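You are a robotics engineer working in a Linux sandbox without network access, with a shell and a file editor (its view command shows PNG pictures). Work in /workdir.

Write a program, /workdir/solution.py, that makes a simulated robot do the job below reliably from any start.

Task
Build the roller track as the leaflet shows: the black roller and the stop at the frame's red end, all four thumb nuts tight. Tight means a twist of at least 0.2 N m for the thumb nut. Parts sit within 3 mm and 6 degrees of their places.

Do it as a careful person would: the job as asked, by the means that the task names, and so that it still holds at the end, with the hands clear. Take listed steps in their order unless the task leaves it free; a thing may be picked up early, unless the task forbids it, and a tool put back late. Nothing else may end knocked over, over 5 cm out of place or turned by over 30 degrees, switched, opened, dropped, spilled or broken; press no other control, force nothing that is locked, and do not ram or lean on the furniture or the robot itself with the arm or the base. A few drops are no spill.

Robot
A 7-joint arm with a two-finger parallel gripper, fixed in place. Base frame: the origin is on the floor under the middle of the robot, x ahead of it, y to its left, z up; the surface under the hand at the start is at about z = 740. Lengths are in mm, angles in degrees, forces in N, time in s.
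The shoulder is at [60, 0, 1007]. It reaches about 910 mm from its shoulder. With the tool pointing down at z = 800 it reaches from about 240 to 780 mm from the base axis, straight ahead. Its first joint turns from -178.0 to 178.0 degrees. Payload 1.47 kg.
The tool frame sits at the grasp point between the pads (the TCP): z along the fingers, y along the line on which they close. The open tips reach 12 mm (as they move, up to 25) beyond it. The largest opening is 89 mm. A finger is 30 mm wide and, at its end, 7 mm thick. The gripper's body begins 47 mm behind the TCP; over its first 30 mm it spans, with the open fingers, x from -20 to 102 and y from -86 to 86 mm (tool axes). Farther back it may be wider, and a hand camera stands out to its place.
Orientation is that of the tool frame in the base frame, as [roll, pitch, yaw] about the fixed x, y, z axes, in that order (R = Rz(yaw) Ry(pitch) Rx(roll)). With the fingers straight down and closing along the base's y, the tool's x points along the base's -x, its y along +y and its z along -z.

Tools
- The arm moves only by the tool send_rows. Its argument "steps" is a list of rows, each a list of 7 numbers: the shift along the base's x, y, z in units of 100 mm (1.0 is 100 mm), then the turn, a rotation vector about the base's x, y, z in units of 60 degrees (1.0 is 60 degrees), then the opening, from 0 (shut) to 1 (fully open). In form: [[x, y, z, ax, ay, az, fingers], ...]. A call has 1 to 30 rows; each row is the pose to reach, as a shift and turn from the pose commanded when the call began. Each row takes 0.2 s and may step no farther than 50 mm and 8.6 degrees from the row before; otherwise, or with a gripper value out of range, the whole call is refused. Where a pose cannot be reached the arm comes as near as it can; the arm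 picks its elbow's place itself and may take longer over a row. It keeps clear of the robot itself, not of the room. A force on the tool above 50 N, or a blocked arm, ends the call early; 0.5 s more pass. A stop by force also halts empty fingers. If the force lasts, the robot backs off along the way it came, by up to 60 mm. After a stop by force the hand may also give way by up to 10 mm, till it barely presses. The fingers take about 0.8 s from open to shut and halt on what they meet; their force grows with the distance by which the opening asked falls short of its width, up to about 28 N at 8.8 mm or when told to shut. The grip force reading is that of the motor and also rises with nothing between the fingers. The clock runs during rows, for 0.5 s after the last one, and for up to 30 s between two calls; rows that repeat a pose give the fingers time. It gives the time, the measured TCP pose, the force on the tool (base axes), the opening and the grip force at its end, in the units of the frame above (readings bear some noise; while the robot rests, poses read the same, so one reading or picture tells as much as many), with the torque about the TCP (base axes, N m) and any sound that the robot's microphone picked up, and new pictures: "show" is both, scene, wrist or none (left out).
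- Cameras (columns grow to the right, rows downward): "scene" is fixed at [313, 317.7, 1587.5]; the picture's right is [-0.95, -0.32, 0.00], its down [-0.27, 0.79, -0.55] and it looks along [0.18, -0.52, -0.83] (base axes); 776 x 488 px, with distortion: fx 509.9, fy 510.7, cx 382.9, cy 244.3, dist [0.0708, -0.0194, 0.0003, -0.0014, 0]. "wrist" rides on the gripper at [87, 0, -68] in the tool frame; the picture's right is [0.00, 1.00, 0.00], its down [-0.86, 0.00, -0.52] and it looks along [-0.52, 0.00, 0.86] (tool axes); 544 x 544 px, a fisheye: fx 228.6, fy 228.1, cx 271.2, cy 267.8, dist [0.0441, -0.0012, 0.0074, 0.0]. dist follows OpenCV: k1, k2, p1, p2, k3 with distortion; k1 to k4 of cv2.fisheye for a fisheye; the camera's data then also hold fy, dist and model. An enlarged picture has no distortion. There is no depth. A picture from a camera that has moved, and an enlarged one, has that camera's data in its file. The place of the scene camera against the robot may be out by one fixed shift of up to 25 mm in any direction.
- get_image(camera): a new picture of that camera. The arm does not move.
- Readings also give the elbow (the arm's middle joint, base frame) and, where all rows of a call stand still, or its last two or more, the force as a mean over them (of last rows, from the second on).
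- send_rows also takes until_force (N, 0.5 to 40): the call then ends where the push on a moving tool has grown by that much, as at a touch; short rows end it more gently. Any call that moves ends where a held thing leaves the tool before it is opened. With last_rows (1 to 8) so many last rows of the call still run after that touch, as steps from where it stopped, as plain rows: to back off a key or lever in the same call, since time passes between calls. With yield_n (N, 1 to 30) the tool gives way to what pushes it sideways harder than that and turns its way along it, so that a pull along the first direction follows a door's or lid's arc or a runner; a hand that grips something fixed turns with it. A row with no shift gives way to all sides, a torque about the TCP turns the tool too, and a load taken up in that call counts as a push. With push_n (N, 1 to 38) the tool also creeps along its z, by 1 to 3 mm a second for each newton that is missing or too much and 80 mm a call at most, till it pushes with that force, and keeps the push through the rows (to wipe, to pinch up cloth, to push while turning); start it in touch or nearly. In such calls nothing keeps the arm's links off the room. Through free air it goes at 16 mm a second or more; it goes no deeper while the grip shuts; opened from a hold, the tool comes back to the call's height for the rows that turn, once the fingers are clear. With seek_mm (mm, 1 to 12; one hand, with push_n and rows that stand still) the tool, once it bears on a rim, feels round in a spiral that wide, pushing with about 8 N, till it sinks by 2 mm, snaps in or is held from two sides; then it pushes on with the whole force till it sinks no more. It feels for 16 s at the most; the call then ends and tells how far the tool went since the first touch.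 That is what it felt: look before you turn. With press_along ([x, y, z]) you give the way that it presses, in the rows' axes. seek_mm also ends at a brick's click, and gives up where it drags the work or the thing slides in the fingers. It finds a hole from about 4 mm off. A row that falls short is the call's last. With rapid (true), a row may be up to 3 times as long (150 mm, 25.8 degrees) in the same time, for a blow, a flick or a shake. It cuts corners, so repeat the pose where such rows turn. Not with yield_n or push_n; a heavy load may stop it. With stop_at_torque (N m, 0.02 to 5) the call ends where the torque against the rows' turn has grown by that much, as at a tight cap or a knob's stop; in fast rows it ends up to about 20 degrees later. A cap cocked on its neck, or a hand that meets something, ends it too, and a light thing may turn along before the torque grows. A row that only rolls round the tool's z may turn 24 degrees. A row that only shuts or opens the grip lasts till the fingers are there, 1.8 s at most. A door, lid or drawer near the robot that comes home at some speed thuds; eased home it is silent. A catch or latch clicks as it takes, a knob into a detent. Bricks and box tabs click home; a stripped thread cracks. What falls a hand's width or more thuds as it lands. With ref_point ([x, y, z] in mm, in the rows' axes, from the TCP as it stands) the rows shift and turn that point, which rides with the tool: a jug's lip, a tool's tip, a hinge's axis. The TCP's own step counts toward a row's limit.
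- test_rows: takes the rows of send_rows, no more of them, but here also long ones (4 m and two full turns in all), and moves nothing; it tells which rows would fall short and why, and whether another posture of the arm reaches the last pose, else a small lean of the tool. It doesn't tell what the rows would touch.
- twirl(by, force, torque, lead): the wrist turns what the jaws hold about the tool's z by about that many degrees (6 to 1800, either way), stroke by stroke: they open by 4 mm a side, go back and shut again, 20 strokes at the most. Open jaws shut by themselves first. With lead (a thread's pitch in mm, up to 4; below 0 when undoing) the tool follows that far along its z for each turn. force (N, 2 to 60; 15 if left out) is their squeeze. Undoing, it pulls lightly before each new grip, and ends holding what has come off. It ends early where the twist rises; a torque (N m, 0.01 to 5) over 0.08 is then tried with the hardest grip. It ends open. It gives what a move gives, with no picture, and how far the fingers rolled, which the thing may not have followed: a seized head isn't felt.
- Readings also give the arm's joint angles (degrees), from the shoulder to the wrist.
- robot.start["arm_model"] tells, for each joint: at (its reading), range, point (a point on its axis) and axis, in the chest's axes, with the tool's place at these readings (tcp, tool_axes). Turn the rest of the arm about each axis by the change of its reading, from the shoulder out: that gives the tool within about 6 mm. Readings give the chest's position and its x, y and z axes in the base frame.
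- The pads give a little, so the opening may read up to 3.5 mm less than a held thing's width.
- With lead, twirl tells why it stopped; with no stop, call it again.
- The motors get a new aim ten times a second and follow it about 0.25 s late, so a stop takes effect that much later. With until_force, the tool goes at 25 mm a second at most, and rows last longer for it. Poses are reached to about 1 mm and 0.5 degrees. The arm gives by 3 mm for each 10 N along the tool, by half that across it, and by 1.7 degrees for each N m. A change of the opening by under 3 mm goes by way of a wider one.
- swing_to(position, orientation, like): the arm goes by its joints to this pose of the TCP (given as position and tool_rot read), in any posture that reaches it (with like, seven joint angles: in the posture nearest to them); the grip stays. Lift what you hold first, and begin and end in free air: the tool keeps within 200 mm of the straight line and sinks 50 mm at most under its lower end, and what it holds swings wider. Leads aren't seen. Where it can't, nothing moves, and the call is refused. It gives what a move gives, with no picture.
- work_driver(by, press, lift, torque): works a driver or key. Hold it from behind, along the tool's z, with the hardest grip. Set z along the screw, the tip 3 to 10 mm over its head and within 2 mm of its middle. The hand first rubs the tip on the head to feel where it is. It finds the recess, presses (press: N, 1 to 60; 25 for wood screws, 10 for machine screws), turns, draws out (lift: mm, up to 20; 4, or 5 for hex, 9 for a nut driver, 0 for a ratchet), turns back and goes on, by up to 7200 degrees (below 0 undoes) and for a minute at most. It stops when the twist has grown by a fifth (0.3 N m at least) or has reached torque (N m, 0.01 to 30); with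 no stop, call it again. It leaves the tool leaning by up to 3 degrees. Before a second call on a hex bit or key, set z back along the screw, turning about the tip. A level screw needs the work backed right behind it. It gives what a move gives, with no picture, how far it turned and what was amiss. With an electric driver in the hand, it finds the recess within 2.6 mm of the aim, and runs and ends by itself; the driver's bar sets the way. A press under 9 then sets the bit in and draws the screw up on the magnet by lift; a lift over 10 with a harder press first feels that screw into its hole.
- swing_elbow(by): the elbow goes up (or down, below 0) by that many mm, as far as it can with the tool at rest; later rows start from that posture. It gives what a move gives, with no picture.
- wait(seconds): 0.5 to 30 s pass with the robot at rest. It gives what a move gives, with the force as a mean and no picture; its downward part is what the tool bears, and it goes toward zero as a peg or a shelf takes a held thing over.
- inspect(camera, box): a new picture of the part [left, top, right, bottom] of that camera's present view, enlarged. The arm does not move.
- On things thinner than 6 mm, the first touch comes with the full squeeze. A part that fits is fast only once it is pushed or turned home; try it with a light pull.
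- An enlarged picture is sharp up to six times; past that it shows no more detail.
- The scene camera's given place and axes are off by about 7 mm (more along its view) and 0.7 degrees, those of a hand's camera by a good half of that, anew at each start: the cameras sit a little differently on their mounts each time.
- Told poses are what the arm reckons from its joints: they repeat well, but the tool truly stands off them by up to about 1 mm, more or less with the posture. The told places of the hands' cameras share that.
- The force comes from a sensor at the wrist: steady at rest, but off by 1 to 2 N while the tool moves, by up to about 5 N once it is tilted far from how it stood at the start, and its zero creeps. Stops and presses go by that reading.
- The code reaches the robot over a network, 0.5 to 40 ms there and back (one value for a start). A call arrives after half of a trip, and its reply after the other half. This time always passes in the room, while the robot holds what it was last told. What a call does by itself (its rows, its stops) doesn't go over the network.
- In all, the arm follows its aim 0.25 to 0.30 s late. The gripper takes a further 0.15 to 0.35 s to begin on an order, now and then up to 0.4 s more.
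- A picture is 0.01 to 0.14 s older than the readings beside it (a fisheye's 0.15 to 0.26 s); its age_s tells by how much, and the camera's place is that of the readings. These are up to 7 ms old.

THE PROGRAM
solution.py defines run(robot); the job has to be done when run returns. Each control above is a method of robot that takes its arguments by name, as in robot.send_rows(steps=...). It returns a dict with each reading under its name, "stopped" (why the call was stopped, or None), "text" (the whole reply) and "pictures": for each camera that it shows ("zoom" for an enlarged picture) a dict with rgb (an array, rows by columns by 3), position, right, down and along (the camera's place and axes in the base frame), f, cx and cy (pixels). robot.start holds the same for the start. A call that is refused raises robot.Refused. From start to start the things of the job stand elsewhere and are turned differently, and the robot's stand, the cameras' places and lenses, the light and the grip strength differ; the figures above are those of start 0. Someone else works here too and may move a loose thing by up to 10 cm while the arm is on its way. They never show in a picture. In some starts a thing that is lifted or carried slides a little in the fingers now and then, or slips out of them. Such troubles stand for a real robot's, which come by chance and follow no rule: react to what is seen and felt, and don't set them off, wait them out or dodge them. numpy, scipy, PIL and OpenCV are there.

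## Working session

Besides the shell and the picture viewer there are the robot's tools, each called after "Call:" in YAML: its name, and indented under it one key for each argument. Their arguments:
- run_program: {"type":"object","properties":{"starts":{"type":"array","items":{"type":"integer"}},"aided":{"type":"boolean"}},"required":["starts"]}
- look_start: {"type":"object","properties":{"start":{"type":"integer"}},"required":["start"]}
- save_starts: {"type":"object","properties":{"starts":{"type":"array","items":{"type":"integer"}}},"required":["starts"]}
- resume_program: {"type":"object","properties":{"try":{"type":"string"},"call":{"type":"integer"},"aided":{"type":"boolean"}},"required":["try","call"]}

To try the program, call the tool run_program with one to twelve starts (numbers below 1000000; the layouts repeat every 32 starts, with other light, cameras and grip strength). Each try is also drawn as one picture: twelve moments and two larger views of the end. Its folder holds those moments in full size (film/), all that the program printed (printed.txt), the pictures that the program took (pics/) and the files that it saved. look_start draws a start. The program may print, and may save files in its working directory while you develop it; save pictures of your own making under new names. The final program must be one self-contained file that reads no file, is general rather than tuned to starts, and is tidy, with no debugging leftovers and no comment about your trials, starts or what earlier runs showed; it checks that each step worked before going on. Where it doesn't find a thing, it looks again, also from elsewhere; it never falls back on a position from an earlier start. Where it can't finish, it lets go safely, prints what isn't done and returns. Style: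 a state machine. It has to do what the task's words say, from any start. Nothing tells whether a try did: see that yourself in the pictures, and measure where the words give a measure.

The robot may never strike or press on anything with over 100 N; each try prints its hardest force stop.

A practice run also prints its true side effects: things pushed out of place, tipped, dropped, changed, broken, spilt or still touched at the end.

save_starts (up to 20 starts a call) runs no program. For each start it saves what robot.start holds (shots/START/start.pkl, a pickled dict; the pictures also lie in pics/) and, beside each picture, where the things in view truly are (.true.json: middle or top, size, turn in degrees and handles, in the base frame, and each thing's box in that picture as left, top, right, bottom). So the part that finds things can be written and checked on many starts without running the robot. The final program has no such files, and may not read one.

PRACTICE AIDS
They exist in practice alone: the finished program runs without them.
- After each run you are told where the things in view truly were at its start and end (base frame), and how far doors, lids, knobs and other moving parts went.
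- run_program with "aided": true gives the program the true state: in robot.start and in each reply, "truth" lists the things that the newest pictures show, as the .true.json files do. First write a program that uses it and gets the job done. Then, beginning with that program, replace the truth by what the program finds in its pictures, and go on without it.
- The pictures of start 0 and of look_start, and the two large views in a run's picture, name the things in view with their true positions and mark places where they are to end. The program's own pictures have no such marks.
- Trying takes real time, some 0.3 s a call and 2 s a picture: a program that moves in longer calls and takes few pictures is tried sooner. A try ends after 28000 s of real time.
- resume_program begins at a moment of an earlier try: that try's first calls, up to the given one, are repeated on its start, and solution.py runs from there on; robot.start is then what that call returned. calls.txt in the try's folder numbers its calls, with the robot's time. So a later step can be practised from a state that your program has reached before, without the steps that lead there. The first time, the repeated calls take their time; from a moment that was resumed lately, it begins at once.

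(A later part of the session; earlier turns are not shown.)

```bash
cd /workdir && ls . src dev && wc -l src/* && cat src/a_geometry.py src/b_shapes.py
```

```text
.:
dev
pics
runs
shots
solution.py
src
start0
v

dev:
_snap.py
build.sh
c.sh
ed.py
exp.py
held.py
layouts.py
lib0.py
lib1.py
lib2.py
mont.py
nuts.py
railerr.py
rect.py
show.sh
snap.py
sum.py
t1.py
t2.py
trace.py
truth.py
twist.py
use.py
x.py

src:
a_geometry.py
b_shapes.py
c_vision.py
d_parts.py
e_arm.py
f_scene.py
g_machine.py
  167 src/a_geometry.py
  209 src/b_shapes.py
  290 src/c_vision.py
  261 src/d_parts.py
   85 src/e_arm.py
  220 src/f_scene.py
  402 src/g_machine.py
 1634 total
from dataclasses import dataclass, replace
from functools import reduce
from itertools import product

import cv2
import numpy as np
from scipy.spatial.transform import Rotation

# --------------------------------------------------------------------------------------
# Geometry. A pose is a 4 x 4 matrix in the base frame; lengths in mm, angles in degrees.
# --------------------------------------------------------------------------------------
TABLE_Z = 740.0
SHOULDER = np.array([60.0, 0.0, 1007.0])
UP = np.array([0.0, 0.0, 1.0])
WRIST_LENGTH, WRIST_OFFSET = 246.8, 76.0
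FULL_STRETCH, WRIST_RANGE = 645.0, 165.0


def vec(*values):
    return np.array(values, float)


def norm(v):
    return float(np.linalg.norm(v))


def unit(v):
    return v / (np.linalg.norm(v, axis=-1, keepdims=True) + 1e-12)


def wrap(angle):
    return (angle + 180.0) % 360.0 - 180.0


def heading(v):
    return float(np.degrees(np.arctan2(v[1], v[0])))


def toward(angle):
    return vec(np.cos(np.radians(angle)), np.sin(np.radians(angle)), 0)


def azimuth(point):
    return heading(point - SHOULDER)


def radius(point):
    return norm((point - SHOULDER)[:2])


def turn(rotvec):
    return cv2.Rodrigues(np.radians(np.asarray(rotvec, float)))[0]


def rotvec_of(rot):
    return np.degrees(Rotation.from_matrix(rot).as_rotvec())


def pose(position=(0, 0, 0), rot=None):
    out = np.eye(4)
    out[:3, 3] = position
    if rot is not None:
        out[:3, :3] = rot
    return out


def flat_pose(x, y, z, yaw):
    return pose((x, y, z), turn((0, 0, yaw)))


def screw(six):
    return pose(six[:3], turn(six[3:]))


def inverse(p):
    return pose(-p[:3, :3].T @ p[:3, 3], p[:3, :3].T)


def apply(p, points):
    return np.asarray(points, float) @ p[:3, :3].T + p[:3, 3]


def shifted(p, shift):
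    return pose(p[:3, 3] + shift, p[:3, :3])


def place_of(p):
    return p[:3, 3].copy()


def yaw_of(p):
    return heading(p[:3, 0])


def tilt_of(p):
    return float(np.degrees(np.arccos(np.clip(p[2, 2], -1, 1))))


def levelled(p, z=TABLE_Z):
    return flat_pose(*p[:2, 3], z, yaw_of(p))


def gap(a, b):
    """Distance and angle between two poses."""
    return norm(a[:3, 3] - b[:3, 3]), norm(rotvec_of(a[:3, :3] @ b[:3, :3].T))


def tool_pose(position, yaw, pitch=0.0, roll=0.0):
    """Fingers down, the tool's x along yaw; pitch leans the fingertips toward that x, roll across it."""
    lean = turn((roll, 0, 0)) @ turn((0, -pitch, 0))
    return pose(position, turn((0, 0, yaw)) @ lean @ np.diag([1.0, -1.0, -1.0]))


def tool_angles(tool):
    """The inverse of tool_pose: yaw, pitch and roll."""
    yaw = heading(tool[:3, 1]) + 90
    lean = turn((0, 0, -yaw)) @ tool[:3, :3]
    return wrap(yaw), np.degrees(np.arcsin(lean[0, 2])), -np.degrees(np.arcsin(lean[2, 1]))


def stretch(tool):
    """How far from the shoulder the arm has to reach for a tool pose."""
    wrist = place_of(tool) - WRIST_LENGTH * tool[:3, 2] - SHOULDER
    along = wrist @ tool[:3, 2]
    return float(np.hypot(along, np.sqrt(max(wrist @ wrist - along ** 2, 0)) - WRIST_OFFSET))


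def wrist_turn(tool):
    """The last joint's angle, near enough: zero with the camera pointing away from the robot."""
    return wrap(azimuth(place_of(tool) - WRIST_LENGTH * tool[:3, 2]) - tool_angles(tool)[0])


def reachable(tool, margin=0.0):
    return stretch(tool) <= FULL_STRETCH - margin and abs(wrist_turn(tool)) <= WRIST_RANGE - margin


def drawn_in(tool):
    """The nearest pose toward the robot that the arm reaches."""
    while stretch(tool) > FULL_STRETCH - 1:
        tool = shifted(tool, -2 * toward(azimuth(place_of(tool))))
    return tool


def straight(start, end, step=45.0, angle=7.5):
    """Poses along the straight line from one pose to another."""
    shift, rotvec = place_of(end) - place_of(start), rotvec_of(end[:3, :3] @ start[:3, :3].T)
    count = int(max(1, np.ceil(norm(shift) / step), np.ceil(norm(rotvec) / angle)))
    return [pose(place_of(start) + shift * k / count, turn(rotvec * k / count) @ start[:3, :3])
            for k in range(1, count + 1)]


def curved(start, end):
    """Poses along a curve round the robot that keeps within the arm's reach and the wrist's range."""
    def polar(tool):
        point, (yaw, pitch, roll) = place_of(tool), tool_angles(tool)
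        return vec(azimuth(point), radius(point), point[2], wrap(yaw - azimuth(point)), pitch, roll)

    def between(share):
        around, out, z, yaw, pitch, roll = first + share * (last - first)
        return drawn_in(tool_pose(SHOULDER * (1, 1, 0) + out * toward(around) + z * UP, around + yaw, pitch, roll))

    first, last = polar(start), polar(end)
    for count in range(1, 200):
        poses = [start] + [between(k / count) for k in range(1, count)] + [end]
        if all(gap(a, b)[0] < 47 and gap(a, b)[1] < 7.8 for a, b in zip(poses, poses[1:])):
            break
    return poses[1:]


# --------------------------------------------------------------------------------------
# Shapes of the things, as boxes and cylinders with a colour each.
# --------------------------------------------------------------------------------------
NOTHING, HAND, BLUE, RED, YELLOW, WOOD, PALE, STEEL, GREY, BLACK, BRASS, PAPER, HOLE = range(13)
AXES = [np.roll(np.eye(3), -along, 0) for along in range(3)]


class Shape:
    """Casts rays at a thing and lists points on its edges, a step apart where a step is given."""

    def __init__(self):
        self.boxes, self.cylinders = [], []

    def box(self, low, high, colour, step=None, fillet=0.0):
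        self.boxes.append((np.minimum(low, high) * 1.0, np.maximum(low, high) * 1.0, colour, step, fillet))
        return self

    def cylinder(self, first, second, size, colour, step=None):
        """From one end's middle to the other's, along an axis."""
        along = int(np.argmax(np.abs(np.subtract(second, first))))
        ends = np.minimum(first, second) * 1.0, np.maximum(first, second) * 1.0
        self.cylinders.append((*ends, along, size / 2, colour, step))
        return self

    def hole(self, x, y, z, size):
        return self.cylinder((x, y, z - 0.1), (x, y, z + 0.05), size, HOLE, 0.8)

    def joined(self, other, where, edges=False):
        """A copy with another shape added, which stands square to this one."""
        both = Shape()
        both.boxes, both.cylinders = list(self.boxes), list(self.cylinders)
        for low, high, colour, step, fillet in other.boxes:
            both.box(*apply(where, (low, high)), colour, edges and step, fillet)
        for low, high, _, size, colour, step in other.cylinders:
            both.cylinder(*apply(where, (low, high)), 2 * size, colour, edges and step)
        return both

    def cast(self, eye, rays):
        """Depth and colour of the first surface along each unit ray."""
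        depth, colour = np.full(len(rays), np.inf), np.full(len(rays), NOTHING)
        rays = np.where(np.abs(rays) < 1e-9, 1e-9, rays)

        def enter(near, far, own):
            hit = (near < far) & (near > 0) & (near < depth)
            depth[hit], colour[hit] = near[hit], own

        for low, high, own, _, _ in self.boxes:
            first, second = (low - eye) / rays, (high - eye) / rays
            enter(np.minimum(first, second).max(1), np.maximum(first, second).min(1), own)
        for low, high, along, size, own, _ in self.cylinders:
            start, flat = np.delete(eye - low, along), np.delete(rays, along, 1)
            a, b = (flat ** 2).sum(1), flat @ start
            root = np.sqrt(np.maximum(b * b - a * (start @ start - size ** 2), 0))
            first, second = (low - eye)[along] / rays[:, along], (high - eye)[along] / rays[:, along]
            enter(np.maximum((-b - root) / a, np.minimum(first, second)),
                  np.minimum((-b + root) / a, np.maximum(first, second)), own)
        return depth, colour

    def distance(self, points):
        """How far each point is from the surface, negative inside."""
        outside = [np.maximum(low - points, points - high) for low, high, *_ in self.boxes]
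        for low, high, along, size, _, _ in self.cylinders:
            aside = np.linalg.norm(np.delete(points - low, along, 1), axis=1) - size
            outside.append(np.column_stack([aside, np.maximum(low - points, points - high)[:, along]]))
        return np.min([np.linalg.norm(np.maximum(d, 0), axis=1) + np.minimum(d.max(1), 0) for d in outside], 0)

    def edges(self, eye):
        """Columns of point, tangent, direction of the rounded corner, fillet and colour."""
        rows = []
        for low, high, colour, step, fillet in self.boxes:
            for along, a, b in product(range(3 if step else 0), (1, -1), (1, -1)):
                axis, first, second = AXES[along]
                corner, half = a * first + b * second, (high - low)[along] / 2 - 1 - fillet
                if half > 0 and (corner[2] >= 0 or high[2] - low[2] > 1):
                    steps = np.linspace(-half, half, int(2 * half / step) + 3)[1:-1, None]
                    rows.append(((low + high + corner * (high - low)) / 2 + steps * axis, axis, corner, fillet, colour))
        for low, high, along, size, colour, step in self.cylinders:
            if not step:
                continue
            axis, first, second = AXES[along]
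            angles = np.linspace(0, 2 * np.pi, max(12, int(2 * np.pi * size / step)), endpoint=False)[:, None]
            spokes = np.cos(angles) * first + np.sin(angles) * second
            ends = [high] if colour == HOLE else [low, high]
            rows += [(end + size * spokes, np.cross(axis, spokes), 0, 0, colour) for end in ends]
            offset = (eye - low) * (1 - axis)
            share = size / max(norm(offset), size + 0.01)
            for side in (1, -1):
                spoke = share * unit(offset) + side * np.sqrt(1 - share ** 2) * np.cross(axis, unit(offset))
                line = np.linspace(low, high, int(norm(high - low) / step / 2) + 3)[1:-1]
                rows.append((line + size * spoke, axis, 0, 0, colour))
        return [np.concatenate([np.broadcast_to(row[k], row[0].shape if k < 3 else len(row[0])) for row in rows])
                for k in range(5)]


def grid(xs, ys, zs):
    return np.array(list(product(np.atleast_1d(xs), np.atleast_1d(ys), np.atleast_1d(zs))), float)


def finger_reach(width):
    """How far the fingertips stand beyond the TCP at an opening."""
    return float(np.interp(width, (0, 18, 31, 45, 60, 75, 89), (24.6, 25.1, 24.8, 23.5, 21.2, 17.5, 12.2)))


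def hand_shape(width):
    """A generous outline of the fingers and the gripper's body, in the tool frame, to mask them in pictures."""
    shape, tip = Shape(), finger_reach(width)
    for side in (1, -1):
        inner = side * (width / 2 - 0.5)
        shape.box((-16.5, inner, tip - 48), (16.5, inner + side * 9, tip + 1.5), HAND)
        shape.box((-12, inner, tip - 60), (12, inner + side * 17, tip - 8), HAND)
        shape.box((-16, inner - side * 0.5, -70), (16, inner + side * 24, tip - 38), HAND)
        shape.box((-16, side * min(width / 2 - 1, 15), -70), (16, inner + side * 45, tip - 48), HAND)
    for y in range(-80, 80, 20):
        shape.box((-20, y, -120), (24, y + 20, -45), HAND)
    return shape


def hand_points(width):
    """Points on the fingers, the gripper's body, the camera and the wrist, in the tool frame."""
    tip, sides = finger_reach(width), vec(1, -1)[:, None]

    def pair(xs, offsets, zs):
        return grid(xs, (sides * (width / 2 + vec(*offsets))).ravel(), zs)

    return np.concatenate([
        pair((-15, -5, 5, 15), (0, 7), tip - vec(0, 7, 14, 28)), pair((-9, 9), (13,), tip - vec(15, 28)),
        pair((-15, 15), (17,), -8), pair((-15, 15), (0, 22), -20), pair((-15, 15), (44,), -47), grid((-20, 10, 40), (-50, 0, 50), (-47, -100)),
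        grid((70, 102), (-22, 0, 22), (-47, -70, -95)), grid((-50, 0, 50), (-50, 0, 50), (-150, -200, -250))])


# The frame: origin on the table under its middle, x toward the red end.
FRAME_TOP = 50.0
SLOT_X = 44.0 * (np.arange(8) - 3.5)
STUDS = grid((-110, 110), (-96, 96), FRAME_TOP)
STUD = Shape().cylinder((0, 0, 0), (0, 0, 15.5), 6, GREY, 0.8)


def frame_shape():
    shape = Shape()
    for side in (1, -1):
        shape.box((-172, 81 * side, 10), (172, 111 * side, FRAME_TOP), BLUE, 4, 0.8)
        shape.box((172, 71 * side, 10), (178, 111 * side, FRAME_TOP), RED, 3, 1.5)
        shape.box((-172, 71 * side, 10), (172, 81 * side, FRAME_TOP), STEEL)
        shape.box((119 * side, -71, 0), (143 * side, 71, 18), BLUE)
    for stud in STUDS:
        shape = shape.joined(STUD, pose(stud), True)
    return shape


def roller_shape(colour):
    """Origin in the middle of the axle, x along it."""
    shape = Shape().cylinder((-65, 0, 0), (65, 0, 0), 28, colour, 2.5)
    for side in (1, -1):
        shape.cylinder((65 * side, 0, 0), (68 * side, 0, 0), 24, BLACK, 1.5)
        shape.cylinder((68 * side, 0, 0), (79.5 * side, 0, 0), 6, STEEL)
    return shape


def stand_shape(slots, half_width, height):
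    """A wooden stand: a board with a slotted wall at both ends of x, whose top looks paler than the rest."""
    shape = Shape().box((-87, -half_width, 0), (87, half_width, 4), WOOD)
    ends = np.r_[-half_width, np.add.outer(slots, (-4.4, 4.4)).ravel(), half_width].reshape(-1, 2)
    for side in (1, -1):
        shape.box((71 * side, -half_width, 0), (87 * side, half_width, height - 10), WOOD)
        for first, last in ends:
            shape.box((71 * side, first, height - 10), (87 * side, last, height - 0.1), WOOD)
            shape.box((71 * side, first, height - 0.1), (87 * side, last, height), PALE, 5)
    return shape


FRAME = frame_shape()
STEEL_ROLLER, BLACK_ROLLER = roller_shape(STEEL), roller_shape(BLACK)
RACK_Y = 53.0 * np.arange(-3, 4)
RACK, HOLDER = stand_shape(RACK_Y, 172, 30), stand_shape([0], 18, 27)
RACK_PLACES = [pose((0, y, 23)) for y in RACK_Y]
STOP = (Shape().box((-69, -3, 0), (69, 3, 40), RED, 4, 0.5).box((-79.5, -3, 8), (79.5, 3, 22), RED, 1.5, 0.5)
        .box((-66, -6, 38), (66, 6, 54), RED, 2, 3))
STOP_IN_HOLDER = HOLDER.joined(STOP, pose(7 * UP), True)
FULL_RACK = reduce(lambda shape, place: shape.joined(STEEL_ROLLER, place), RACK_PLACES, RACK)
RAIL = (Shape().box((-172, 0, 0), (172, 36.4, 4), YELLOW, 6).box((-172, -2.1, 0), (172, 2.1, 20), YELLOW, 6)
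        .hole(-110, 21, 4, 7.2).hole(110, 21, 4, 7.2))
NUT = (Shape().cylinder((0, 0, 0), (0, 0, 18), 12, BRASS, 1.5).cylinder((0, 0, 18), (0, 0, 30), 26.4, BLACK, 1.5)
       .hole(0, 0, 30, 6))


# Marks for a coarse search: a colour, points on a thing that show it and points round it that don't.
def bar_marks(colour, length, ys, zs, aside, beyond):
    along = np.linspace(-length, length, 11)
    return colour, grid(along, ys, zs), np.concatenate([grid(along[::2], aside, zs), grid((-beyond, beyond), ys, zs)])


def ring(size, z):
    return np.array([size * toward(angle) + z * UP for angle in range(0, 360, 30)])


FRAME_MARKS = bar_marks(BLUE, 165, (-104, -88, 88, 104), 50, (-135, -40, 40, 135), 190)
RAIL_MARKS = bar_marks(YELLOW, 166, (-13, 0, 13), 6, (-30, 30), 182)
STOP_MARKS = bar_marks(RED, 62, (-3, 3), 55, (-22, 22), 88)
RACK_MARKS = (WOOD, grid((-79, 79), np.r_[-168, 53 * np.arange(-2.5, 3), 168], 30),
              np.concatenate([grid((-104, 104), (-150, -50, 50, 150), 30), grid((-79, -79, 79, 79), (-186, 186), 30)]))
NUT_MARKS = BLACK, np.concatenate([ring(4, 22), ring(8, 22)]), ring(24, 22)
STEEL_MARKS, BLACK_MARKS = (bar_marks(colour, 56, (-6, 0, 6), 14, (-23, 23), 84) for colour in (STEEL, BLACK))
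LEAFLET_MARKS = (PAPER, np.concatenate([grid(np.linspace(-200, 200, 11), z / 2, z) for z in (10, 50)]),
                 np.concatenate([grid(np.linspace(-200, 200, 9), -6, 0), grid((-222, 222), (0, 5, 10), 10),
                                 grid((-222, 222), (20, 25), 50)]))
LEAFLET = Shape().box((-213, 0, 0), (213, 40, 300), PAPER)
LEAFLET_LEAN = screw((0, 0, 0, -26.6, 0, 0))
```

```bash
cd /workdir && cat src/d_parts.py src/e_arm.py
```

```text
# --------------------------------------------------------------------------------------
# The parts: how each is found and held, and where it belongs.
# --------------------------------------------------------------------------------------
@dataclass(eq=False)
class Kind:
    name: str
    shape: Shape
    marks: tuple
    attitudes: list     # how it can lie on a flat surface, against its marks; the usual ways first
    width: float        # what the fingers close on
    opening: float      # the fingers' gap on the way to the part
    loosened: float     # their gap when they let go of it
    grip_z: float       # height on the part at which the pads bear
    tip_z: float        # height on the part down to which the fingertips go
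    offset: float       # how far from its middle it may be held
    play: tuple         # how far it may slide along its x and z and pivot between the pads
    carry_z: float      # height of its origin over the table on the way
    lookout: tuple      # where it waits against its seat while the camera measures both
    entry: float        # how far over its seat it may first touch the frame
    span: float         # between the two places at which it bears on the frame

    def coincide(self, a, b):
        """Whether two poses are too near each other for two parts of this kind."""
        return self.shape.distance(apply(inverse(a) @ b, [self.grip_z * UP]))[0] < 11.5


HALF_TURN = flat_pose(0, 0, 0, 180)
STEEL_KIND = Kind("steel roller", STEEL_ROLLER, STEEL_MARKS, [pose(14 * UP)],
                  width=27.5, opening=40, loosened=33, grip_z=0, tip_z=-12, offset=30, play=(21, 14, 28),
                  carry_z=97, lookout=(0, 0, 26), entry=12, span=152)
BLACK_KIND = replace(STEEL_KIND, name="black roller", shape=BLACK_ROLLER, marks=BLACK_MARKS)
STOP_KIND = Kind("stop", STOP, STOP_MARKS, [np.eye(4)],
                 width=12, opening=30, loosened=22, grip_z=46, tip_z=31, offset=45, play=(21, 21, 21),
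                 carry_z=85, lookout=(0, 0, 26), entry=12, span=152)
RAIL_KIND = Kind("rail", RAIL, RAIL_MARKS, [pose((0, -17, 0)), HALF_TURN @ pose((0, -17, 0))],
                 width=4, opening=16, loosened=14, grip_z=14, tip_z=7, offset=45, play=(21, 14, 14),
                 carry_z=105, lookout=(0, -55, 55), entry=16, span=220)
NUT_KIND = Kind("thumb nut", NUT, NUT_MARKS,
                [np.eye(4), screw((0, 0, 30, 180, 0, 0))]
                + [flat_pose(0, 0, 0, yaw) @ screw((-24, 0, 13.2, 0, 90, 0)) for yaw in range(0, 360, 45)],
                width=26.5, opening=42, loosened=36, grip_z=24, tip_z=14, offset=0, play=(1, 14, 0.5),
                carry_z=105, lookout=(0, -30, 30), entry=6, span=0)
ROLLER_KINDS = STEEL_KIND, BLACK_KIND


@dataclass(eq=False)
class Part:
    kind: Kind
    where: np.ndarray
    slot: int = None        # its place in the rack
    stray: bool = False     # it fell or was put down somewhere


@dataclass(eq=False)
class Step:
    name: str
    kind: Kind
    seat: np.ndarray    # the part's pose on the frame
    done: bool = False


def leaflet_steps(far):
    """The leaflet's steps in their order; far is the sign of the frame's y on the side away from the robot."""
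    steps = [Step(f"{kind.name} in slot {k + 1}", kind, flat_pose(SLOT_X[k], 0, 30 if k == 7 else 41, 90))
             for k, kind in enumerate([STEEL_KIND] * 6 + [BLACK_KIND, STOP_KIND])]
    sides = ("far", far), ("near", -far)
    steps += [Step(f"{name} rail", RAIL_KIND, flat_pose(0, 75 * side, FRAME_TOP, 90 - 90 * side)) for name, side in sides]
    return steps + [Step(f"thumb nut on the {name} rail at the {end} end", NUT_KIND, flat_pose(x, 96 * side, 60, 90 - 90 * far))
                    for name, side in sides for end, x in (("red", 110), ("plain", -110))]


# --------------------------------------------------------------------------------------
# Planning: grips that the arm reaches, ways that keep clear of things.
# --------------------------------------------------------------------------------------
def clearance(points, things):
    """The least distance of points from the table and from things, given as pairs of shape and pose."""
    points = points.reshape(-1, 3)
    return min([points[:, 2].min() - TABLE_Z] + [shape.distance(apply(inverse(where), points)).min() for shape, where in things])


def swept(poses, points):
    return np.array([apply(p, points) for p in poses])


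def outline(shape):
    """Points spread over a shape, for keeping it clear of others."""
    spans = [(low, high) for low, high, *_ in shape.boxes]
    spans += [(low - size * (1 - AXES[along][0]), high + size * (1 - AXES[along][0])) for low, high, along, size, *_ in shape.cylinders]
    return np.concatenate([grid(*(np.linspace(a, b, int((b - a) / 30) + 2) for a, b in zip(*span))) for span in spans])


def hold_pose(kind, yaw, pitch, offset=0.0, shallower=0.0):
    """The tool in a part's frame: the pads' lowest corner at tip_z, their middle at the offset at height grip_z."""
    tip_z = kind.tip_z + shallower
    lean, height = np.radians(max(abs(pitch), 0.01)), kind.grip_z - tip_z
    middle = min(height / np.sin(lean), 30) / np.cos(lean) / 2 - height * np.tan(lean)
    side = 1 if pitch >= 0 else -1
    corner = vec(offset, 0, tip_z) - side * middle * toward(yaw)
    return tool_pose(corner, yaw, pitch) @ pose((15 * side, 0, -finger_reach(kind.width)))


@dataclass
class Grip:
    part: Part
    pick: np.ndarray    # the tool's pose at which the fingers close
    up: np.ndarray      # the way along which it comes and goes
    held: np.ndarray    # the part in the tool frame
    turn: float = 0.0   # the part's turn about the vertical against its seat
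    rest: np.ndarray = None     # the tool's pose at which to put it down again, where it can't go to its seat yet

    def over(self):
        return drawn_in(shifted(self.pick, 60 * self.up))


def reach_cost(tool, up):
    """What speaks against a pose and the way to it, or infinity where the arm can't get there."""
    poses = tool, shifted(tool, 30 * up)
    spare = FULL_STRETCH - max(stretch(p) for p in poses)
    wrist = WRIST_RANGE - abs(wrist_turn(tool))
    cramped = 250 - radius(place_of(tool) - WRIST_LENGTH * tool[:3, 2])
    if spare < 3 or wrist < 3 or cramped > 70:
        return np.inf
    return max(18 - spare, 0) + 0.2 * max(40 - wrist, 0) + 0.2 * max(cramped, 0)


def squeeze_cost(part, pick, up, things):
    """What speaks against the room that the open hand has on its way to a part; infinity where there is none."""
    way = [shifted(pick, k * up) for k in (0, 6, 12, 24, 48)]
    room = clearance(swept(way, hand_points(part.kind.opening)), [(part.kind.shape, part.where), *things])
    return 3 * max(6 - room, 0) if room > 0.5 else np.inf


def shun_cost(pick, shunned):
    """Speaks against a grip that is much like one that has failed."""
    return 30 * sum(gap(pick, other)[0] < 12 and gap(pick, other)[1] < 20 for other in shunned)


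def seatable(kind, tool, things):
    return clearance(apply(tool, hand_points(kind.loosened)), things)


def holds(part):
    """Ways to hold a part, each with what speaks against it."""
    kind = part.kind
    if kind is NUT_KIND:
        return [(pitch, hold_pose(kind, 0, pitch)) for pitch in range(0, 41, 5)]
    offsets = kind.offset * np.linspace(-1, 1, 7)
    shallow = (0, 8) if part.stray and kind in ROLLER_KINDS else (0,)
    return [(max(pitch, -2 * pitch) + 0.4 * abs(offset) + 4 * less, hold_pose(kind, yaw, pitch, offset, less))
            for yaw, pitch, offset, less in product((0, 180), range(-40, 41, 5), offsets, shallow)]


def best_grip(part, seat, things, seat_things, shunned):
    """The best grip with which a part can be taken from where it lies and set on its seat, or None."""
    kind, settings, best, least = part.kind, [], None, np.inf
    seat_turns = {NUT_KIND: np.arange(0, 360, 15), RAIL_KIND: (0,)}.get(kind, (0, 180))
    for (cost, hold), angle in product(holds(part), seat_turns):
        tool = seat @ flat_pose(0, 0, 0, angle) @ hold
        settings.append((cost + 0.02 * abs(wrist_turn(tool)) + reach_cost(tool, UP), hold, angle, tool))
    for cost, hold, angle, tool in sorted(settings, key=lambda setting: setting[0]):
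        if cost < least and seatable(kind, tool, seat_things) > 0.5:
            for extra, pick, up in takings(part, hold, least - cost, wrist_turn(tool)):
                total = cost + extra + shun_cost(pick, shunned)
                total += squeeze_cost(part, pick, up, things) if total < least else 0
                if total < least:
                    best, least = Grip(part, pick, up, inverse(hold), angle), total
    return best


def righting_grip(nut, spots, things, shunned):
    """A grip across the head of a fallen nut, with which the hand can tip it up and stand it on a free spot.

    A nut that stands on its head is laid on its side first."""
    head, axis = apply(nut.where, NUT_KIND.grip_z * UP), nut.where[:3, 2]
    swing, headings, height = tilt_of(nut.where), [heading(axis)], NUT_KIND.grip_z
    if swing > 110:
        swing, headings, height = swing - 90, range(0, 360, 30) if swing > 165 else headings, NUT_KIND.width / 2
    picks = []
    for yaw, way, pitch, x, z in product(headings, (1, -1), range(-30, 71, 5), (0, -6, 6), (16, 21)):
        pad, later = pose((-x, 0, -z)), pitch + way * swing
        pick = tool_pose(head, yaw + 90 - 90 * way, pitch) @ pad
        if -31 < later < 71:
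            cost = 0.3 * (abs(pitch - 15) + abs(later - 15)) + abs(x) + z + reach_cost(pick, UP) + shun_cost(pick, shunned)
            picks.append((cost, pick, pad, later))
    for cost, pick, pad, later in sorted(picks, key=lambda option: option[0]):
        if cost + squeeze_cost(nut, pick, UP, things) < np.inf:
            rests = [tool_pose((*spot[:2], TABLE_Z + height), yaw, later) @ pad for spot in spots for yaw in range(0, 360, 15)]
            costs = [reach_cost(rest, UP) + 0.02 * sum(gap(rest, pick)) for rest in rests]
            for k in np.argsort(costs):
                stood = Part(NUT_KIND, rests[k] @ inverse(pick) @ nut.where)
                if costs[k] < np.inf and squeeze_cost(stood, rests[k], UP, things) < np.inf:
                    return Grip(nut, pick, UP, inverse(pick) @ nut.where, rest=rests[k])
    return None


def takings(part, hold, budget, wrist):
    """Tool poses that take a part with a hold, rolled about its length where need be; the cheapest first."""
    kind, options = part.kind, []
    pivot = pose((0, 0, kind.grip_z))
    if kind is NUT_KIND:
        turns = [(0, azimuth(place_of(part.where)) - yaw_of(part.where) + yaw) for yaw in range(-150, 151, 15)]
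    else:
        turns = [(roll, 0) for roll in range(-40, 41, 4) if 2 * abs(roll) < budget and (kind is not RAIL_KIND or abs(roll) < 30)]
    for roll, yaw in turns:
        leaning = part.where @ pivot @ screw((0, 0, 0, roll, 0, yaw)) @ inverse(pivot)
        pick = leaning @ hold
        if kind is RAIL_KIND:
            pick = shifted(pick, max(0, TABLE_Z + 6 - apply(pick, hand_points(kind.opening))[:, 2].min()) * UP)
        cost = 2 * abs(roll) + 0.01 * abs(wrist_turn(pick) - wrist) + reach_cost(pick, leaning[:3, 2])
        if cost < budget:
            options.append((cost, pick, leaning[:3, 2]))
    return sorted(options, key=lambda option: option[0])


def route(start, end, points, things):
    """A way between two poses in free air, drawn toward the robot as far as things in between call for."""
    def pulled(tool, out):
        return shifted(tool, min(0, out - radius(place_of(tool))) * toward(azimuth(place_of(tool))))

    ways, widest = [], max(radius(place_of(start)), radius(place_of(end)))
    for out in [widest, *np.arange(widest - 40, 290, -40)]:
        stops = [start, pulled(start, out), pulled(end, out), end]
        way = [p for a, b in zip(stops, stops[1:]) if max(gap(a, b)) > 0.01 for p in curved(a, b)] or [end]
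        ways.append((clearance(swept(way, points), things), way))
        if ways[-1][0] > 12:
            break
    return max(ways, key=lambda pair: pair[0])[1]


@dataclass
class Strokes:
    """How the hand turns a nut: about a centre, at a pitch, clockwise from the first yaw to the last."""
    centre: np.ndarray
    pitch: float
    first: float = 0.0
    last: float = 0.0

    def pose(self, yaw):
        """The fingertips stay just over the rail's lip, the pads on the nut's head."""
        return pose((*self.centre[:2], TABLE_Z + 57)) @ hold_pose(NUT_KIND, yaw, self.pitch, 0, 2.5)

    def yaw(self, tool):
        middle = (self.first + self.last) / 2
        return middle + wrap(tool_angles(tool)[0] - middle)


def plan_strokes(stud, things):
    """The longest and most upright strokes that the arm can make about a stud, or None."""
    options, outward = [], azimuth(stud)
    for pitch in (0, 10, 15, 20, 25, 30, 35, 40):
        run = []
        for yaw in outward + np.arange(150, -151, -5):
            tool = Strokes(stud, pitch).pose(yaw)
            fine = reachable(shifted(tool, 5 * UP), 3) and clearance(apply(tool, hand_points(36)), things) > 8
            run = run[-48:] + [yaw] if fine else []
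            if len(run) > 8:
                cost = 1500 / len(run) + 1.5 * pitch + 0.02 * abs(run[0] + run[-1] - 2 * outward)
                options.append((cost, pitch, run[0], run[-1]))
    return Strokes(stud, *min(options)[1:]) if options else None


# --------------------------------------------------------------------------------------
# The arm and its camera.
# --------------------------------------------------------------------------------------
FULL_OPENING = 89.0


class Setback(Exception):
    """A step went otherwise than planned."""


class Arm:
    def __init__(self, robot):
        self.robot = robot
        self.read(robot.start)
        self.aim, self.opening = self.tool, self.width
        self.mount, self.table = np.zeros(6), vec(105, 145, 115)

    def read(self, reply):
        self.reply = reply
        self.tool = pose(reply["position"], Rotation.from_euler("xyz", reply["tool_rot"], degrees=True).as_matrix())
        self.width = reply["width"]
        self.force, self.torque = vec(*reply.get("mean force", reply["contact_force"])), vec(*reply["torque"])

    def send(self, poses, rest=0, **options):
        """Runs through the poses and rests for some rows; False where the robot ended the move early."""
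        poses = list(poses) + [poses[-1]] * rest
        while poses:
            rows, last = [], np.zeros(3)
            for goal in poses[:30]:
                rotvec = rotvec_of(goal[:3, :3] @ self.aim[:3, :3].T)
                last = min(rotvec, rotvec - 360 * unit(rotvec), key=lambda v: norm(v - last))
                rows.append([*(goal[:3, 3] - self.aim[:3, 3]) / 100, *last / 60, self.opening / FULL_OPENING])
            self.read(self.robot.send_rows(steps=np.array(rows).tolist(), **options))
            self.aim, poses = goal, poses[30:]
            distance, angle = gap(self.tool, self.aim)
            if self.reply["stopped"] or distance > 6 or angle > 3:
                self.aim = self.tool
                return False
        return True

    def settle(self):
        """In free air the hand stands where it is commanded, but for some friction; giving way shifts the command."""
        distance, angle = gap(self.tool, self.aim)
        self.aim = self.tool if distance > 1.5 or angle > 0.8 else straight(self.aim, self.tool, distance / 1.9 + 1e-6)[0]

    def line(self, goal, step=45.0, **options):
        return self.send(straight(self.aim, goal, step), **options)

    def press(self, goal, force):
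        """Goes slowly down to a pose, giving way sideways; True where the push grew to the force on the way."""
        self.line(goal, 2.0, yield_n=2, until_force=force)
        self.aim = self.tool if self.reply["stopped"] else pose((*self.tool[:2, 3], goal[2, 3]), self.tool[:3, :3])
        return bool(self.reply["stopped"]) or self.tool[2, 3] > goal[2, 3] + 2

    def ease_up(self, height):
        """Draws the hand up with a light pull; False where what it holds is fast."""
        self.line(drawn_in(shifted(self.aim, height * UP)), 4.0, yield_n=2, until_force=7)
        self.settle()
        return not self.reply["stopped"]

    def seek(self):
        """Feels round in a small spiral under a light push; True where a hole has taken what is held."""
        start = self.tool
        self.send([self.aim], rest=1, push_n=8, seek_mm=5, press_along=[0, 0, -1])
        self.aim = self.tool
        return "it sank" in (self.reply["stopped"] or "") or gap(start, self.tool)[0] < 1.2

    def grip(self, opening):
        self.opening = float(np.clip(opening, 0, FULL_OPENING))
        return self.send([self.aim])

    def swing(self, goal):
        """Goes by the joints to a high pose, with the elbow up and the wrist untwisted."""
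        orientation = Rotation.from_matrix(goal[:3, :3]).as_euler("xyz", degrees=True)
        like = [azimuth(place_of(goal)), 0, 0, 100, 0, 100, 0]
        self.read(self.robot.swing_to(position=place_of(goal).tolist(), orientation=orientation.tolist(), like=like))
        self.aim = self.tool if self.reply["stopped"] else goal

    def look(self):
        picture = self.robot.get_image(camera="wrist")["pictures"]["wrist"]
        table = table_colour(picture["rgb"])
        self.table = self.table if table is None else table
        return View(picture, self.table, self.mount, self.tool, self.width)
```

```bash
cd /workdir && cat src/g_machine.py
```

```text
# --------------------------------------------------------------------------------------
# The job, as a state machine. Each state is a method that returns the next state.
# --------------------------------------------------------------------------------------
FREE_Z = TABLE_Z + 140
TIGHT = 0.2
NUT_TRAVEL = 6.0
MOST_SETBACKS = 12


def overview(around, out):
    return tool_pose(SHOULDER * (1, 1, 0) + out * toward(around) + 1130 * UP, around, 25)


def close_view(point):
    """A pose from which the camera sees the table round a point, clear of the fingers."""
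    around, out = azimuth(point), radius(point)
    position = SHOULDER * (1, 1, 0) + max(out - 50, 250) * toward(around) + (FREE_Z + 10) * UP
    return drawn_in(tool_pose(position, around, np.interp(out, (350, 650), (0, 25))))


class Builder:
    def __init__(self, robot):
        self.arm, self.scene = Arm(robot), Scene()
        self.steps, self.step = [], None
        self.setbacks = 0       # in this step
        self.misses = 0         # with this grip
        self.placed = False     # this step's part was let go on its seat
        self.last_seen = None   # where a missing part may be
        self.shunned = []       # grips that have failed in this step
        self.grip, self.held, self.goal, self.strokes = None, None, None, None

    def run(self):
        state = self.find_frame
        while state:
            try:
                state = state() if self.setbacks <= MOST_SETBACKS else self.finish()
            except (Setback, self.arm.robot.Refused) as setback:
                print(f"Setback at {self.step.name if self.step else 'the start'}: {setback}.")
                self.setbacks += 1
                state = self.recover if self.setbacks <= MOST_SETBACKS + 2 else None

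    # ---- Moves ----

    def move(self, poses, **options):
        if not self.arm.send(poses, **options):
            raise Setback(self.arm.reply["stopped"] or "the arm fell short")

    def glide(self, poses):
        """A move in free air that ends at rest."""
        self.move(poses, rest=2)
        self.arm.settle()

    def rise(self, height):
        self.glide(straight(self.arm.aim, drawn_in(shifted(self.arm.aim, height * UP)), 25))

    def travel(self, goal):
        """Rises clear of things, goes across and comes down to a pose."""
        arm, points = self.arm, hand_points(self.arm.width)
        if self.held is not None:
            points = np.concatenate([points, apply(self.held, outline(self.step.kind.shape))])

        def raised(tool):
            if self.held is None:
                return drawn_in(shifted(tool, max(0, FREE_Z - tool[2, 3]) * UP))
            return drawn_in(shifted(tool, max(0, TABLE_Z + self.step.kind.carry_z - (tool @ self.held)[2, 3]) * UP))

        distance, angle = gap(arm.aim, goal)
        if distance < 15 and angle < 10:
            return self.glide(straight(arm.aim, goal))
        start, end = raised(arm.aim), raised(goal)
        self.glide(straight(arm.aim, start) + route(start, end, points, self.tall()) + straight(end, goal))

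    def tall(self):
        return [thing for name, thing in self.scene.fixtures.items() if name == "leaflet"]

    def holding(self):
        return self.held is not None and -2.5 < self.arm.width - self.step.kind.width < 5

    # ---- States: finding things ----

    def find_frame(self):
        arm = self.arm
        arm.line(drawn_in(shifted(arm.aim, max(0, 1110 - arm.aim[2, 3]) * UP)))
        start = azimuth(place_of(arm.tool))
        for around in sorted((-60, -25, 10, 45, 80), key=lambda angle: abs(angle - start / 2)):
            arm.swing(overview(around, 400))
            arm.send([arm.aim], rest=1)
            found = search(arm.look(), FRAME_MARKS, SHOULDER + 550 * toward(around), 450, ALL_YAWS)
            if found and found[0][1] > 0.7:
                self.scene.frame = found[0][0]
                return self.calibrate
        raise Setback("the frame was not found")

    def calibrate(self):
        """Looks at the frame from several sides, to learn where the camera truly sits on the hand."""
        arm, frame, views = self.arm, self.scene.frame, []
        if frame[:3, 1] @ (place_of(frame) - SHOULDER) < 0:
            frame = frame @ HALF_TURN
        for x, y, z, yaw, pitch in ((0, -40, 200, 90, 25), (-60, -40, 160, 170, 0), (-130, 0, 150, 90, 0),
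                                    (130, 0, 150, 90, 0), (60, -40, 160, 10, 0)):
            self.travel(drawn_in(frame @ tool_pose((x, y, z), yaw, pitch)))
            views.append(arm.look())
        guesses = candidates(views[0], FRAME_MARKS, place_of(frame), 130, 1, EITHER_WAY)
        if not guesses:
            raise Setback("the frame is not to be seen")
        mount, found = calibrate(views, max(guesses, key=lambda where: sum(redness(view, where) for view in views)))
        if found.share < 0.6:
            raise Setback("the views of the frame don't agree")
        arm.mount, self.scene.frame, self.setbacks = mount, found.where, 0
        self.steps = leaflet_steps(np.sign(found.where[:3, 1] @ (place_of(found.where) - SHOULDER)))
        return self.survey

    def survey(self):
        """Takes in the whole table from above."""
        scene, centre = self.scene, place_of(self.scene.frame)
        self.travel(overview(azimuth(centre), radius(centre) - 90))
        view = self.arm.look()
        scene.see_frame(view)
        scene.see_leaflet(view)
        for kind, span in ((STEEL_KIND, 360), (STOP_KIND, 640), (RAIL_KIND, 600), (NUT_KIND, 340)):
            scene.see_parts(view, kind, centre, span)
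        return self.choose

    def choose(self):
        self.step = next((step for step in self.steps if not step.done), None)
        self.setbacks, self.placed, self.last_seen, self.shunned = 0, False, None, []
        return self.approach if self.step else self.finish

    def hunt(self):
        """Looks for missing parts where they were last seen, on the frame, and then all over the table."""
        scene, kind, centre = self.scene, self.step.kind, place_of(self.scene.frame)
        wanted = sum(step.kind is kind and not step.done for step in self.steps)
        spots = [spot for spot in (self.last_seen, centre) if spot is not None]
        lookouts = [(close_view(spot), spot, 200) for spot in spots]
        for aside, out in product((0, 35, -35, 70, -70), (330, 560)):
            around = float(np.clip(azimuth(centre) + aside, -110, 110))
            lookouts.append((overview(around, out), SHOULDER + (out + 30) * toward(around), 300))
        for count, (lookout, spot, span) in enumerate(lookouts, 1):
            self.travel(lookout)
            view = self.arm.look()
            scene.see_frame(view, needed=False)
            scene.see_parts(view, kind, spot, span)
            if len(scene.parts(kind)) < wanted:
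                scene.see_strays(view, kind, spot, span)
            if (count >= len(spots) or len(scene.parts(kind)) >= wanted) and self.plan_grip():
                return self.approach
        raise Setback("no such part was found within reach")

    # ---- States: bringing a part to its seat ----

    def plan_grip(self, aimed_at=None):
        """The best grip on a part for this step, or None. The one already gone for comes first, then fallen ones."""
        scene, step = self.scene, self.step

        def rank(part):
            return aimed_at is None or apart(part.where, aimed_at) > 25, not part.stray, radius(place_of(part.where))

        for part in sorted(scene.parts(step.kind), key=rank):
            if part.kind is NUT_KIND and tilt_of(part.where) > 25:
                grip = righting_grip(part, scene.free_spots(part), scene.things(part), self.shunned)
            else:
                grip = best_grip(part, scene.frame @ step.seat, scene.things(part), scene.standing(), self.shunned)
            if grip:
                return grip
        return None

    def approach(self):
        """Goes over the part and looks, until the hand stands where the picture says it should."""
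        arm, scene, kind = self.arm, self.scene, self.step.kind
        arm.opening = kind.opening
        self.grip = self.plan_grip()
        for _ in range(5):
            if not self.grip:
                raise Setback("no part is in sight that the hand can take")
            over, spot = self.grip.over(), place_of(self.grip.part.where)
            self.travel(over)
            view, count = arm.look(), len(scene.parts(kind))
            scene.see_parts(view, kind, spot, 130)
            if len(scene.parts(kind)) < count:
                scene.see_strays(view, kind, spot, 110)
            self.grip, self.last_seen = self.plan_grip(spot), spot
            if self.grip and max(gap(over, self.grip.over())) < 20:
                return self.take
        raise Setback("the part doesn't stay in one place")

    def take(self):
        arm, grip = self.arm, self.grip
        self.glide(straight(arm.aim, shifted(grip.pick, 36 * grip.up)))
        self.shunned.append(grip.pick)
        arm.line(grip.pick, 5, until_force=8)
        if gap(arm.tool, grip.pick)[0] > 4:
            raise Setback("the fingers met something on the way to the part")
        arm.grip(0)
        self.held, self.misses = grip.held, 0
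        self.scene.taken(grip.part)
        if not self.holding():
            raise Setback("the fingers didn't close on the part")
        self.move(straight(arm.aim, shifted(grip.pick, 30 * grip.up), 10))
        return self.align if grip.rest is None else self.put_down

    def see_held(self, view):
        """Measures how the part sits in the fingers."""
        kind = self.step.kind
        found = fit_held(view, kind.shape, self.arm.tool @ self.held, kind.play)
        if not self.holding() or found.share < (0.5 if kind is NUT_KIND else 0.68):
            raise Setback("the part is not to be seen in the fingers")
        self.held = inverse(self.arm.tool) @ found.where
        return kind.shape, found.where

    def align(self):
        """Carries the part to its seat, and measures it and the frame in one picture."""
        def aim_at(frame):
            seat = frame @ self.step.seat
            self.goal = seat @ flat_pose(0, 0, 0, self.grip.turn) @ inverse(self.held)
            if not reachable(self.goal, -3) or seatable(kind, self.goal, self.scene.standing()) < -2:
                raise Setback("the hand can't bring the part to its seat as it holds it")
            return drawn_in(shifted(self.goal, seat[:3, :3] @ kind.lookout + 12 * self.misses * UP))

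        kind = self.step.kind
        hover = aim_at(self.scene.frame)
        for _ in range(4):
            self.travel(hover)
            view = self.arm.look()
            hover = aim_at(self.scene.see_frame(view, [self.see_held(view)]))
            distance, angle = gap(self.arm.aim, hover)
            if distance < 4 and angle < 2.5:
                return self.insert
        raise Setback("the part doesn't come to rest over its seat")

    def lower(self):
        """Presses the part down, giving way sideways to slopes; tells how far over its seat it bears."""
        force, beyond = (6, 5) if self.step.kind is NUT_KIND else (12, 9)
        arm = self.arm
        touched = arm.press(pose((*arm.aim[:2, 3], self.goal[2, 3] - beyond), self.goal[:3, :3]), force)
        if not self.holding():
            raise Setback("the part left the fingers")
        if not touched:
            raise Setback("the part doesn't meet its seat")
        return arm.tool[2, 3] - self.goal[2, 3]

    def insert(self):
        arm, kind, goal = self.arm, self.step.kind, self.goal
        above = drawn_in(shifted(goal, kind.lookout[2] * UP))
        self.glide(straight(arm.aim, above) + straight(above, shifted(goal, (kind.entry + 4) * UP)))
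        height = self.lower()
        if kind in (NUT_KIND, RAIL_KIND) and height > 2.8:
            return self.feel
        if height > 5:
            raise Setback("the part doesn't go onto its seat")
        return self.release

    def feel(self):
        """Feels for the studs. A rail that one stud has taken is swayed about it until the other does too."""
        arm, kind = self.arm, self.step.kind
        if kind is NUT_KIND:
            caught, height = arm.seek(), self.lower()
            if not caught or height < -4 or apart(arm.tool, place_of(self.goal)) > 5:
                raise Setback("the nut doesn't go onto its stud")
            return self.release
        if arm.tool[2, 3] - self.goal[2, 3] > 11.5:
            arm.seek()
        height, middle = self.lower(), place_of(arm.aim)
        for aside in (1.5, -1.5, 3, -3):
            if height > 2.8:
                arm.line(pose(middle + aside * arm.aim[:3, 1] - UP, self.goal[:3, :3]), 1.0, until_force=8)
                height = self.lower()
        if height > 4.5:
            raise Setback("the rail doesn't go over its studs")
        return self.release

    def release(self):
        self.arm.grip(self.step.kind.loosened)
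        self.held, self.placed = None, True
        return self.check

    def check(self):
        """Steps back and aside, and sees whether the part sits where the leaflet has it."""
        arm, scene, step = self.arm, self.scene, self.step
        above = drawn_in(shifted(self.goal, 60 * UP))
        inward = above[:3, 1] * np.copysign(1, above[:3, 1] @ (place_of(scene.frame) - place_of(above)))
        for aside in (0, 40) if step.kind is NUT_KIND else (55, -55):
            lookout = drawn_in(shifted(above, aside * inward))
            self.glide(straight(arm.aim, above, 25) + straight(above, lookout))
            if scene.see_seated(arm.look(), step.kind, step.seat) is not None:
                return self.screw_on if step.kind is NUT_KIND else self.tick_off
        self.placed, self.last_seen = False, place_of(scene.frame @ step.seat)
        raise Setback("the part doesn't sit in its place")

    def tick_off(self):
        step = self.step
        seat = shifted(step.seat, -NUT_TRAVEL * UP) if step.kind is NUT_KIND else step.seat
        self.scene.track = self.scene.track.joined(step.kind.shape, seat, step.kind is RAIL_KIND)
        step.done = True
        return self.choose

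    # ---- States: the thumb nuts ----

    def stroke(self, first, last, lift=0.0, side=0.0, step=20.0):
        """Poses that turn the hand about the stud from one yaw to another."""
        yaws = np.linspace(first, last, int(abs(first - last) / step) + 2)[1:]
        return [shifted(self.strokes.pose(yaw), lift * UP + side * toward(yaw + 90)) for yaw in yaws]

    def wind_back(self, to):
        """Lets go of the nut and turns the open hand back."""
        now = self.strokes.yaw(self.arm.aim)
        self.arm.grip(NUT_KIND.loosened)
        self.move(self.stroke(now, to, 2) + self.stroke(to, to, 0.8), rest=1, rapid=True)

    def twist(self):
        """The torque about the stud's axis that the hand feels."""
        arm = self.arm
        return arm.torque[2] + np.cross(place_of(arm.tool) - self.strokes.centre, arm.force)[2] / 1000

    def screw_on(self):
        """Runs the nut down stroke by stroke until it bears on the rail."""
        arm = self.arm
        strokes = self.strokes = plan_strokes(place_of(self.scene.frame @ self.step.seat), self.tall())
        if not strokes:
            raise Setback("the nut is out of reach")
        self.travel(drawn_in(shifted(strokes.pose(strokes.first), 30 * UP)))
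        self.move(straight(arm.aim, shifted(strokes.pose(strokes.first), 0.8 * UP), 5), until_force=8)
        turned = 0
        while turned < 3600:
            idle = arm.force
            arm.grip(0)
            if abs(arm.width - NUT_KIND.width) > 2.5:
                raise Setback("the nut is not on its stud")
            strokes.centre = strokes.centre + 0.07 * (arm.force - idle) * (1, 1, 0)
            free = arm.send(self.stroke(strokes.first, strokes.last), rapid=True, stop_at_torque=0.12)
            turned += max(strokes.first - strokes.yaw(arm.tool), 60)
            self.wind_back(strokes.first)
            if not free and turned > 1800:
                return self.tighten
        raise Setback("the nut doesn't come to bear")

    def tighten(self):
        """Turns on in short steps, leaning on one pad for more friction, until the pads slip on the nut."""
        arm, strokes, best = self.arm, self.strokes, 0.0
        for _ in range(4):
            idle = self.twist()
            arm.grip(0)
            for goal in self.stroke(strokes.first, strokes.first - 60, 0, 1.5, 8):
                arm.send([goal])
                best = max(best, self.twist() - idle)
            self.wind_back(strokes.first)
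            if best > 1.4 * TIGHT:
                break
        if best < 1.1 * TIGHT:
            raise Setback(f"the nut took only {best:.2f} N m")
        self.rise(30)
        return self.tick_off

    # ---- States: when something went wrong, and the end ----

    def recover(self):
        """Draws back, and goes on from what the hand holds and what stands on the seat."""
        arm = self.arm
        if self.holding():
            self.misses += 1
            if arm.ease_up(22):
                return self.align if self.misses < 3 and self.grip.rest is None else self.put_down
            self.placed = self.holding() and gap(arm.tool @ self.held, self.scene.frame @ self.step.seat)[0] < 15
        if self.held is not None or self.last_seen is None:
            self.held, self.last_seen = None, place_of(arm.tool)
        arm.grip(self.step.kind.loosened if self.step else FULL_OPENING)
        arm.line(drawn_in(shifted(arm.aim, min(50, max(0, 1000 - arm.aim[2, 3])) * UP)), 20)
        if not self.step:
            return self.find_frame
        return self.check if self.placed else self.hunt

    def put_down(self):
        """Stands a fallen nut up, or takes a part that is badly held back to where it lay."""
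        arm, grip = self.arm, self.grip
        slide = place_of(grip.pick @ grip.held) - place_of(grip.pick @ self.held)
        goal = shifted(grip.pick, slide) if grip.rest is None else grip.rest
        self.travel(drawn_in(shifted(goal, 34 * grip.up)))
        self.glide(straight(arm.aim, shifted(goal, 14 * grip.up)))
        arm.press(shifted(goal, -4 * grip.up), 4)
        self.last_seen = place_of(arm.tool @ self.held)
        arm.grip(self.step.kind.opening)
        self.held, self.setbacks = None, self.setbacks + 1
        self.glide(straight(arm.aim, drawn_in(shifted(arm.aim, 45 * grip.up)), 15))
        return self.hunt

    def finish(self):
        """Sets down what the hand may still hold, draws it clear and tells what is left undone."""
        arm = self.arm
        if self.holding():
            arm.press(shifted(arm.aim, (TABLE_Z - arm.aim[2, 3]) * UP), 5)
        if self.step:
            arm.grip(self.step.kind.opening)
        self.held = None
        arm.line(drawn_in(shifted(arm.aim, max(0, 950 - arm.aim[2, 3]) * UP)), 25)
        for name in [step.name for step in self.steps if not step.done] if self.steps else ["the whole track"]:
            print(f"Not done: {name}.")
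        return None


def run(robot):
    Builder(robot).run()
```

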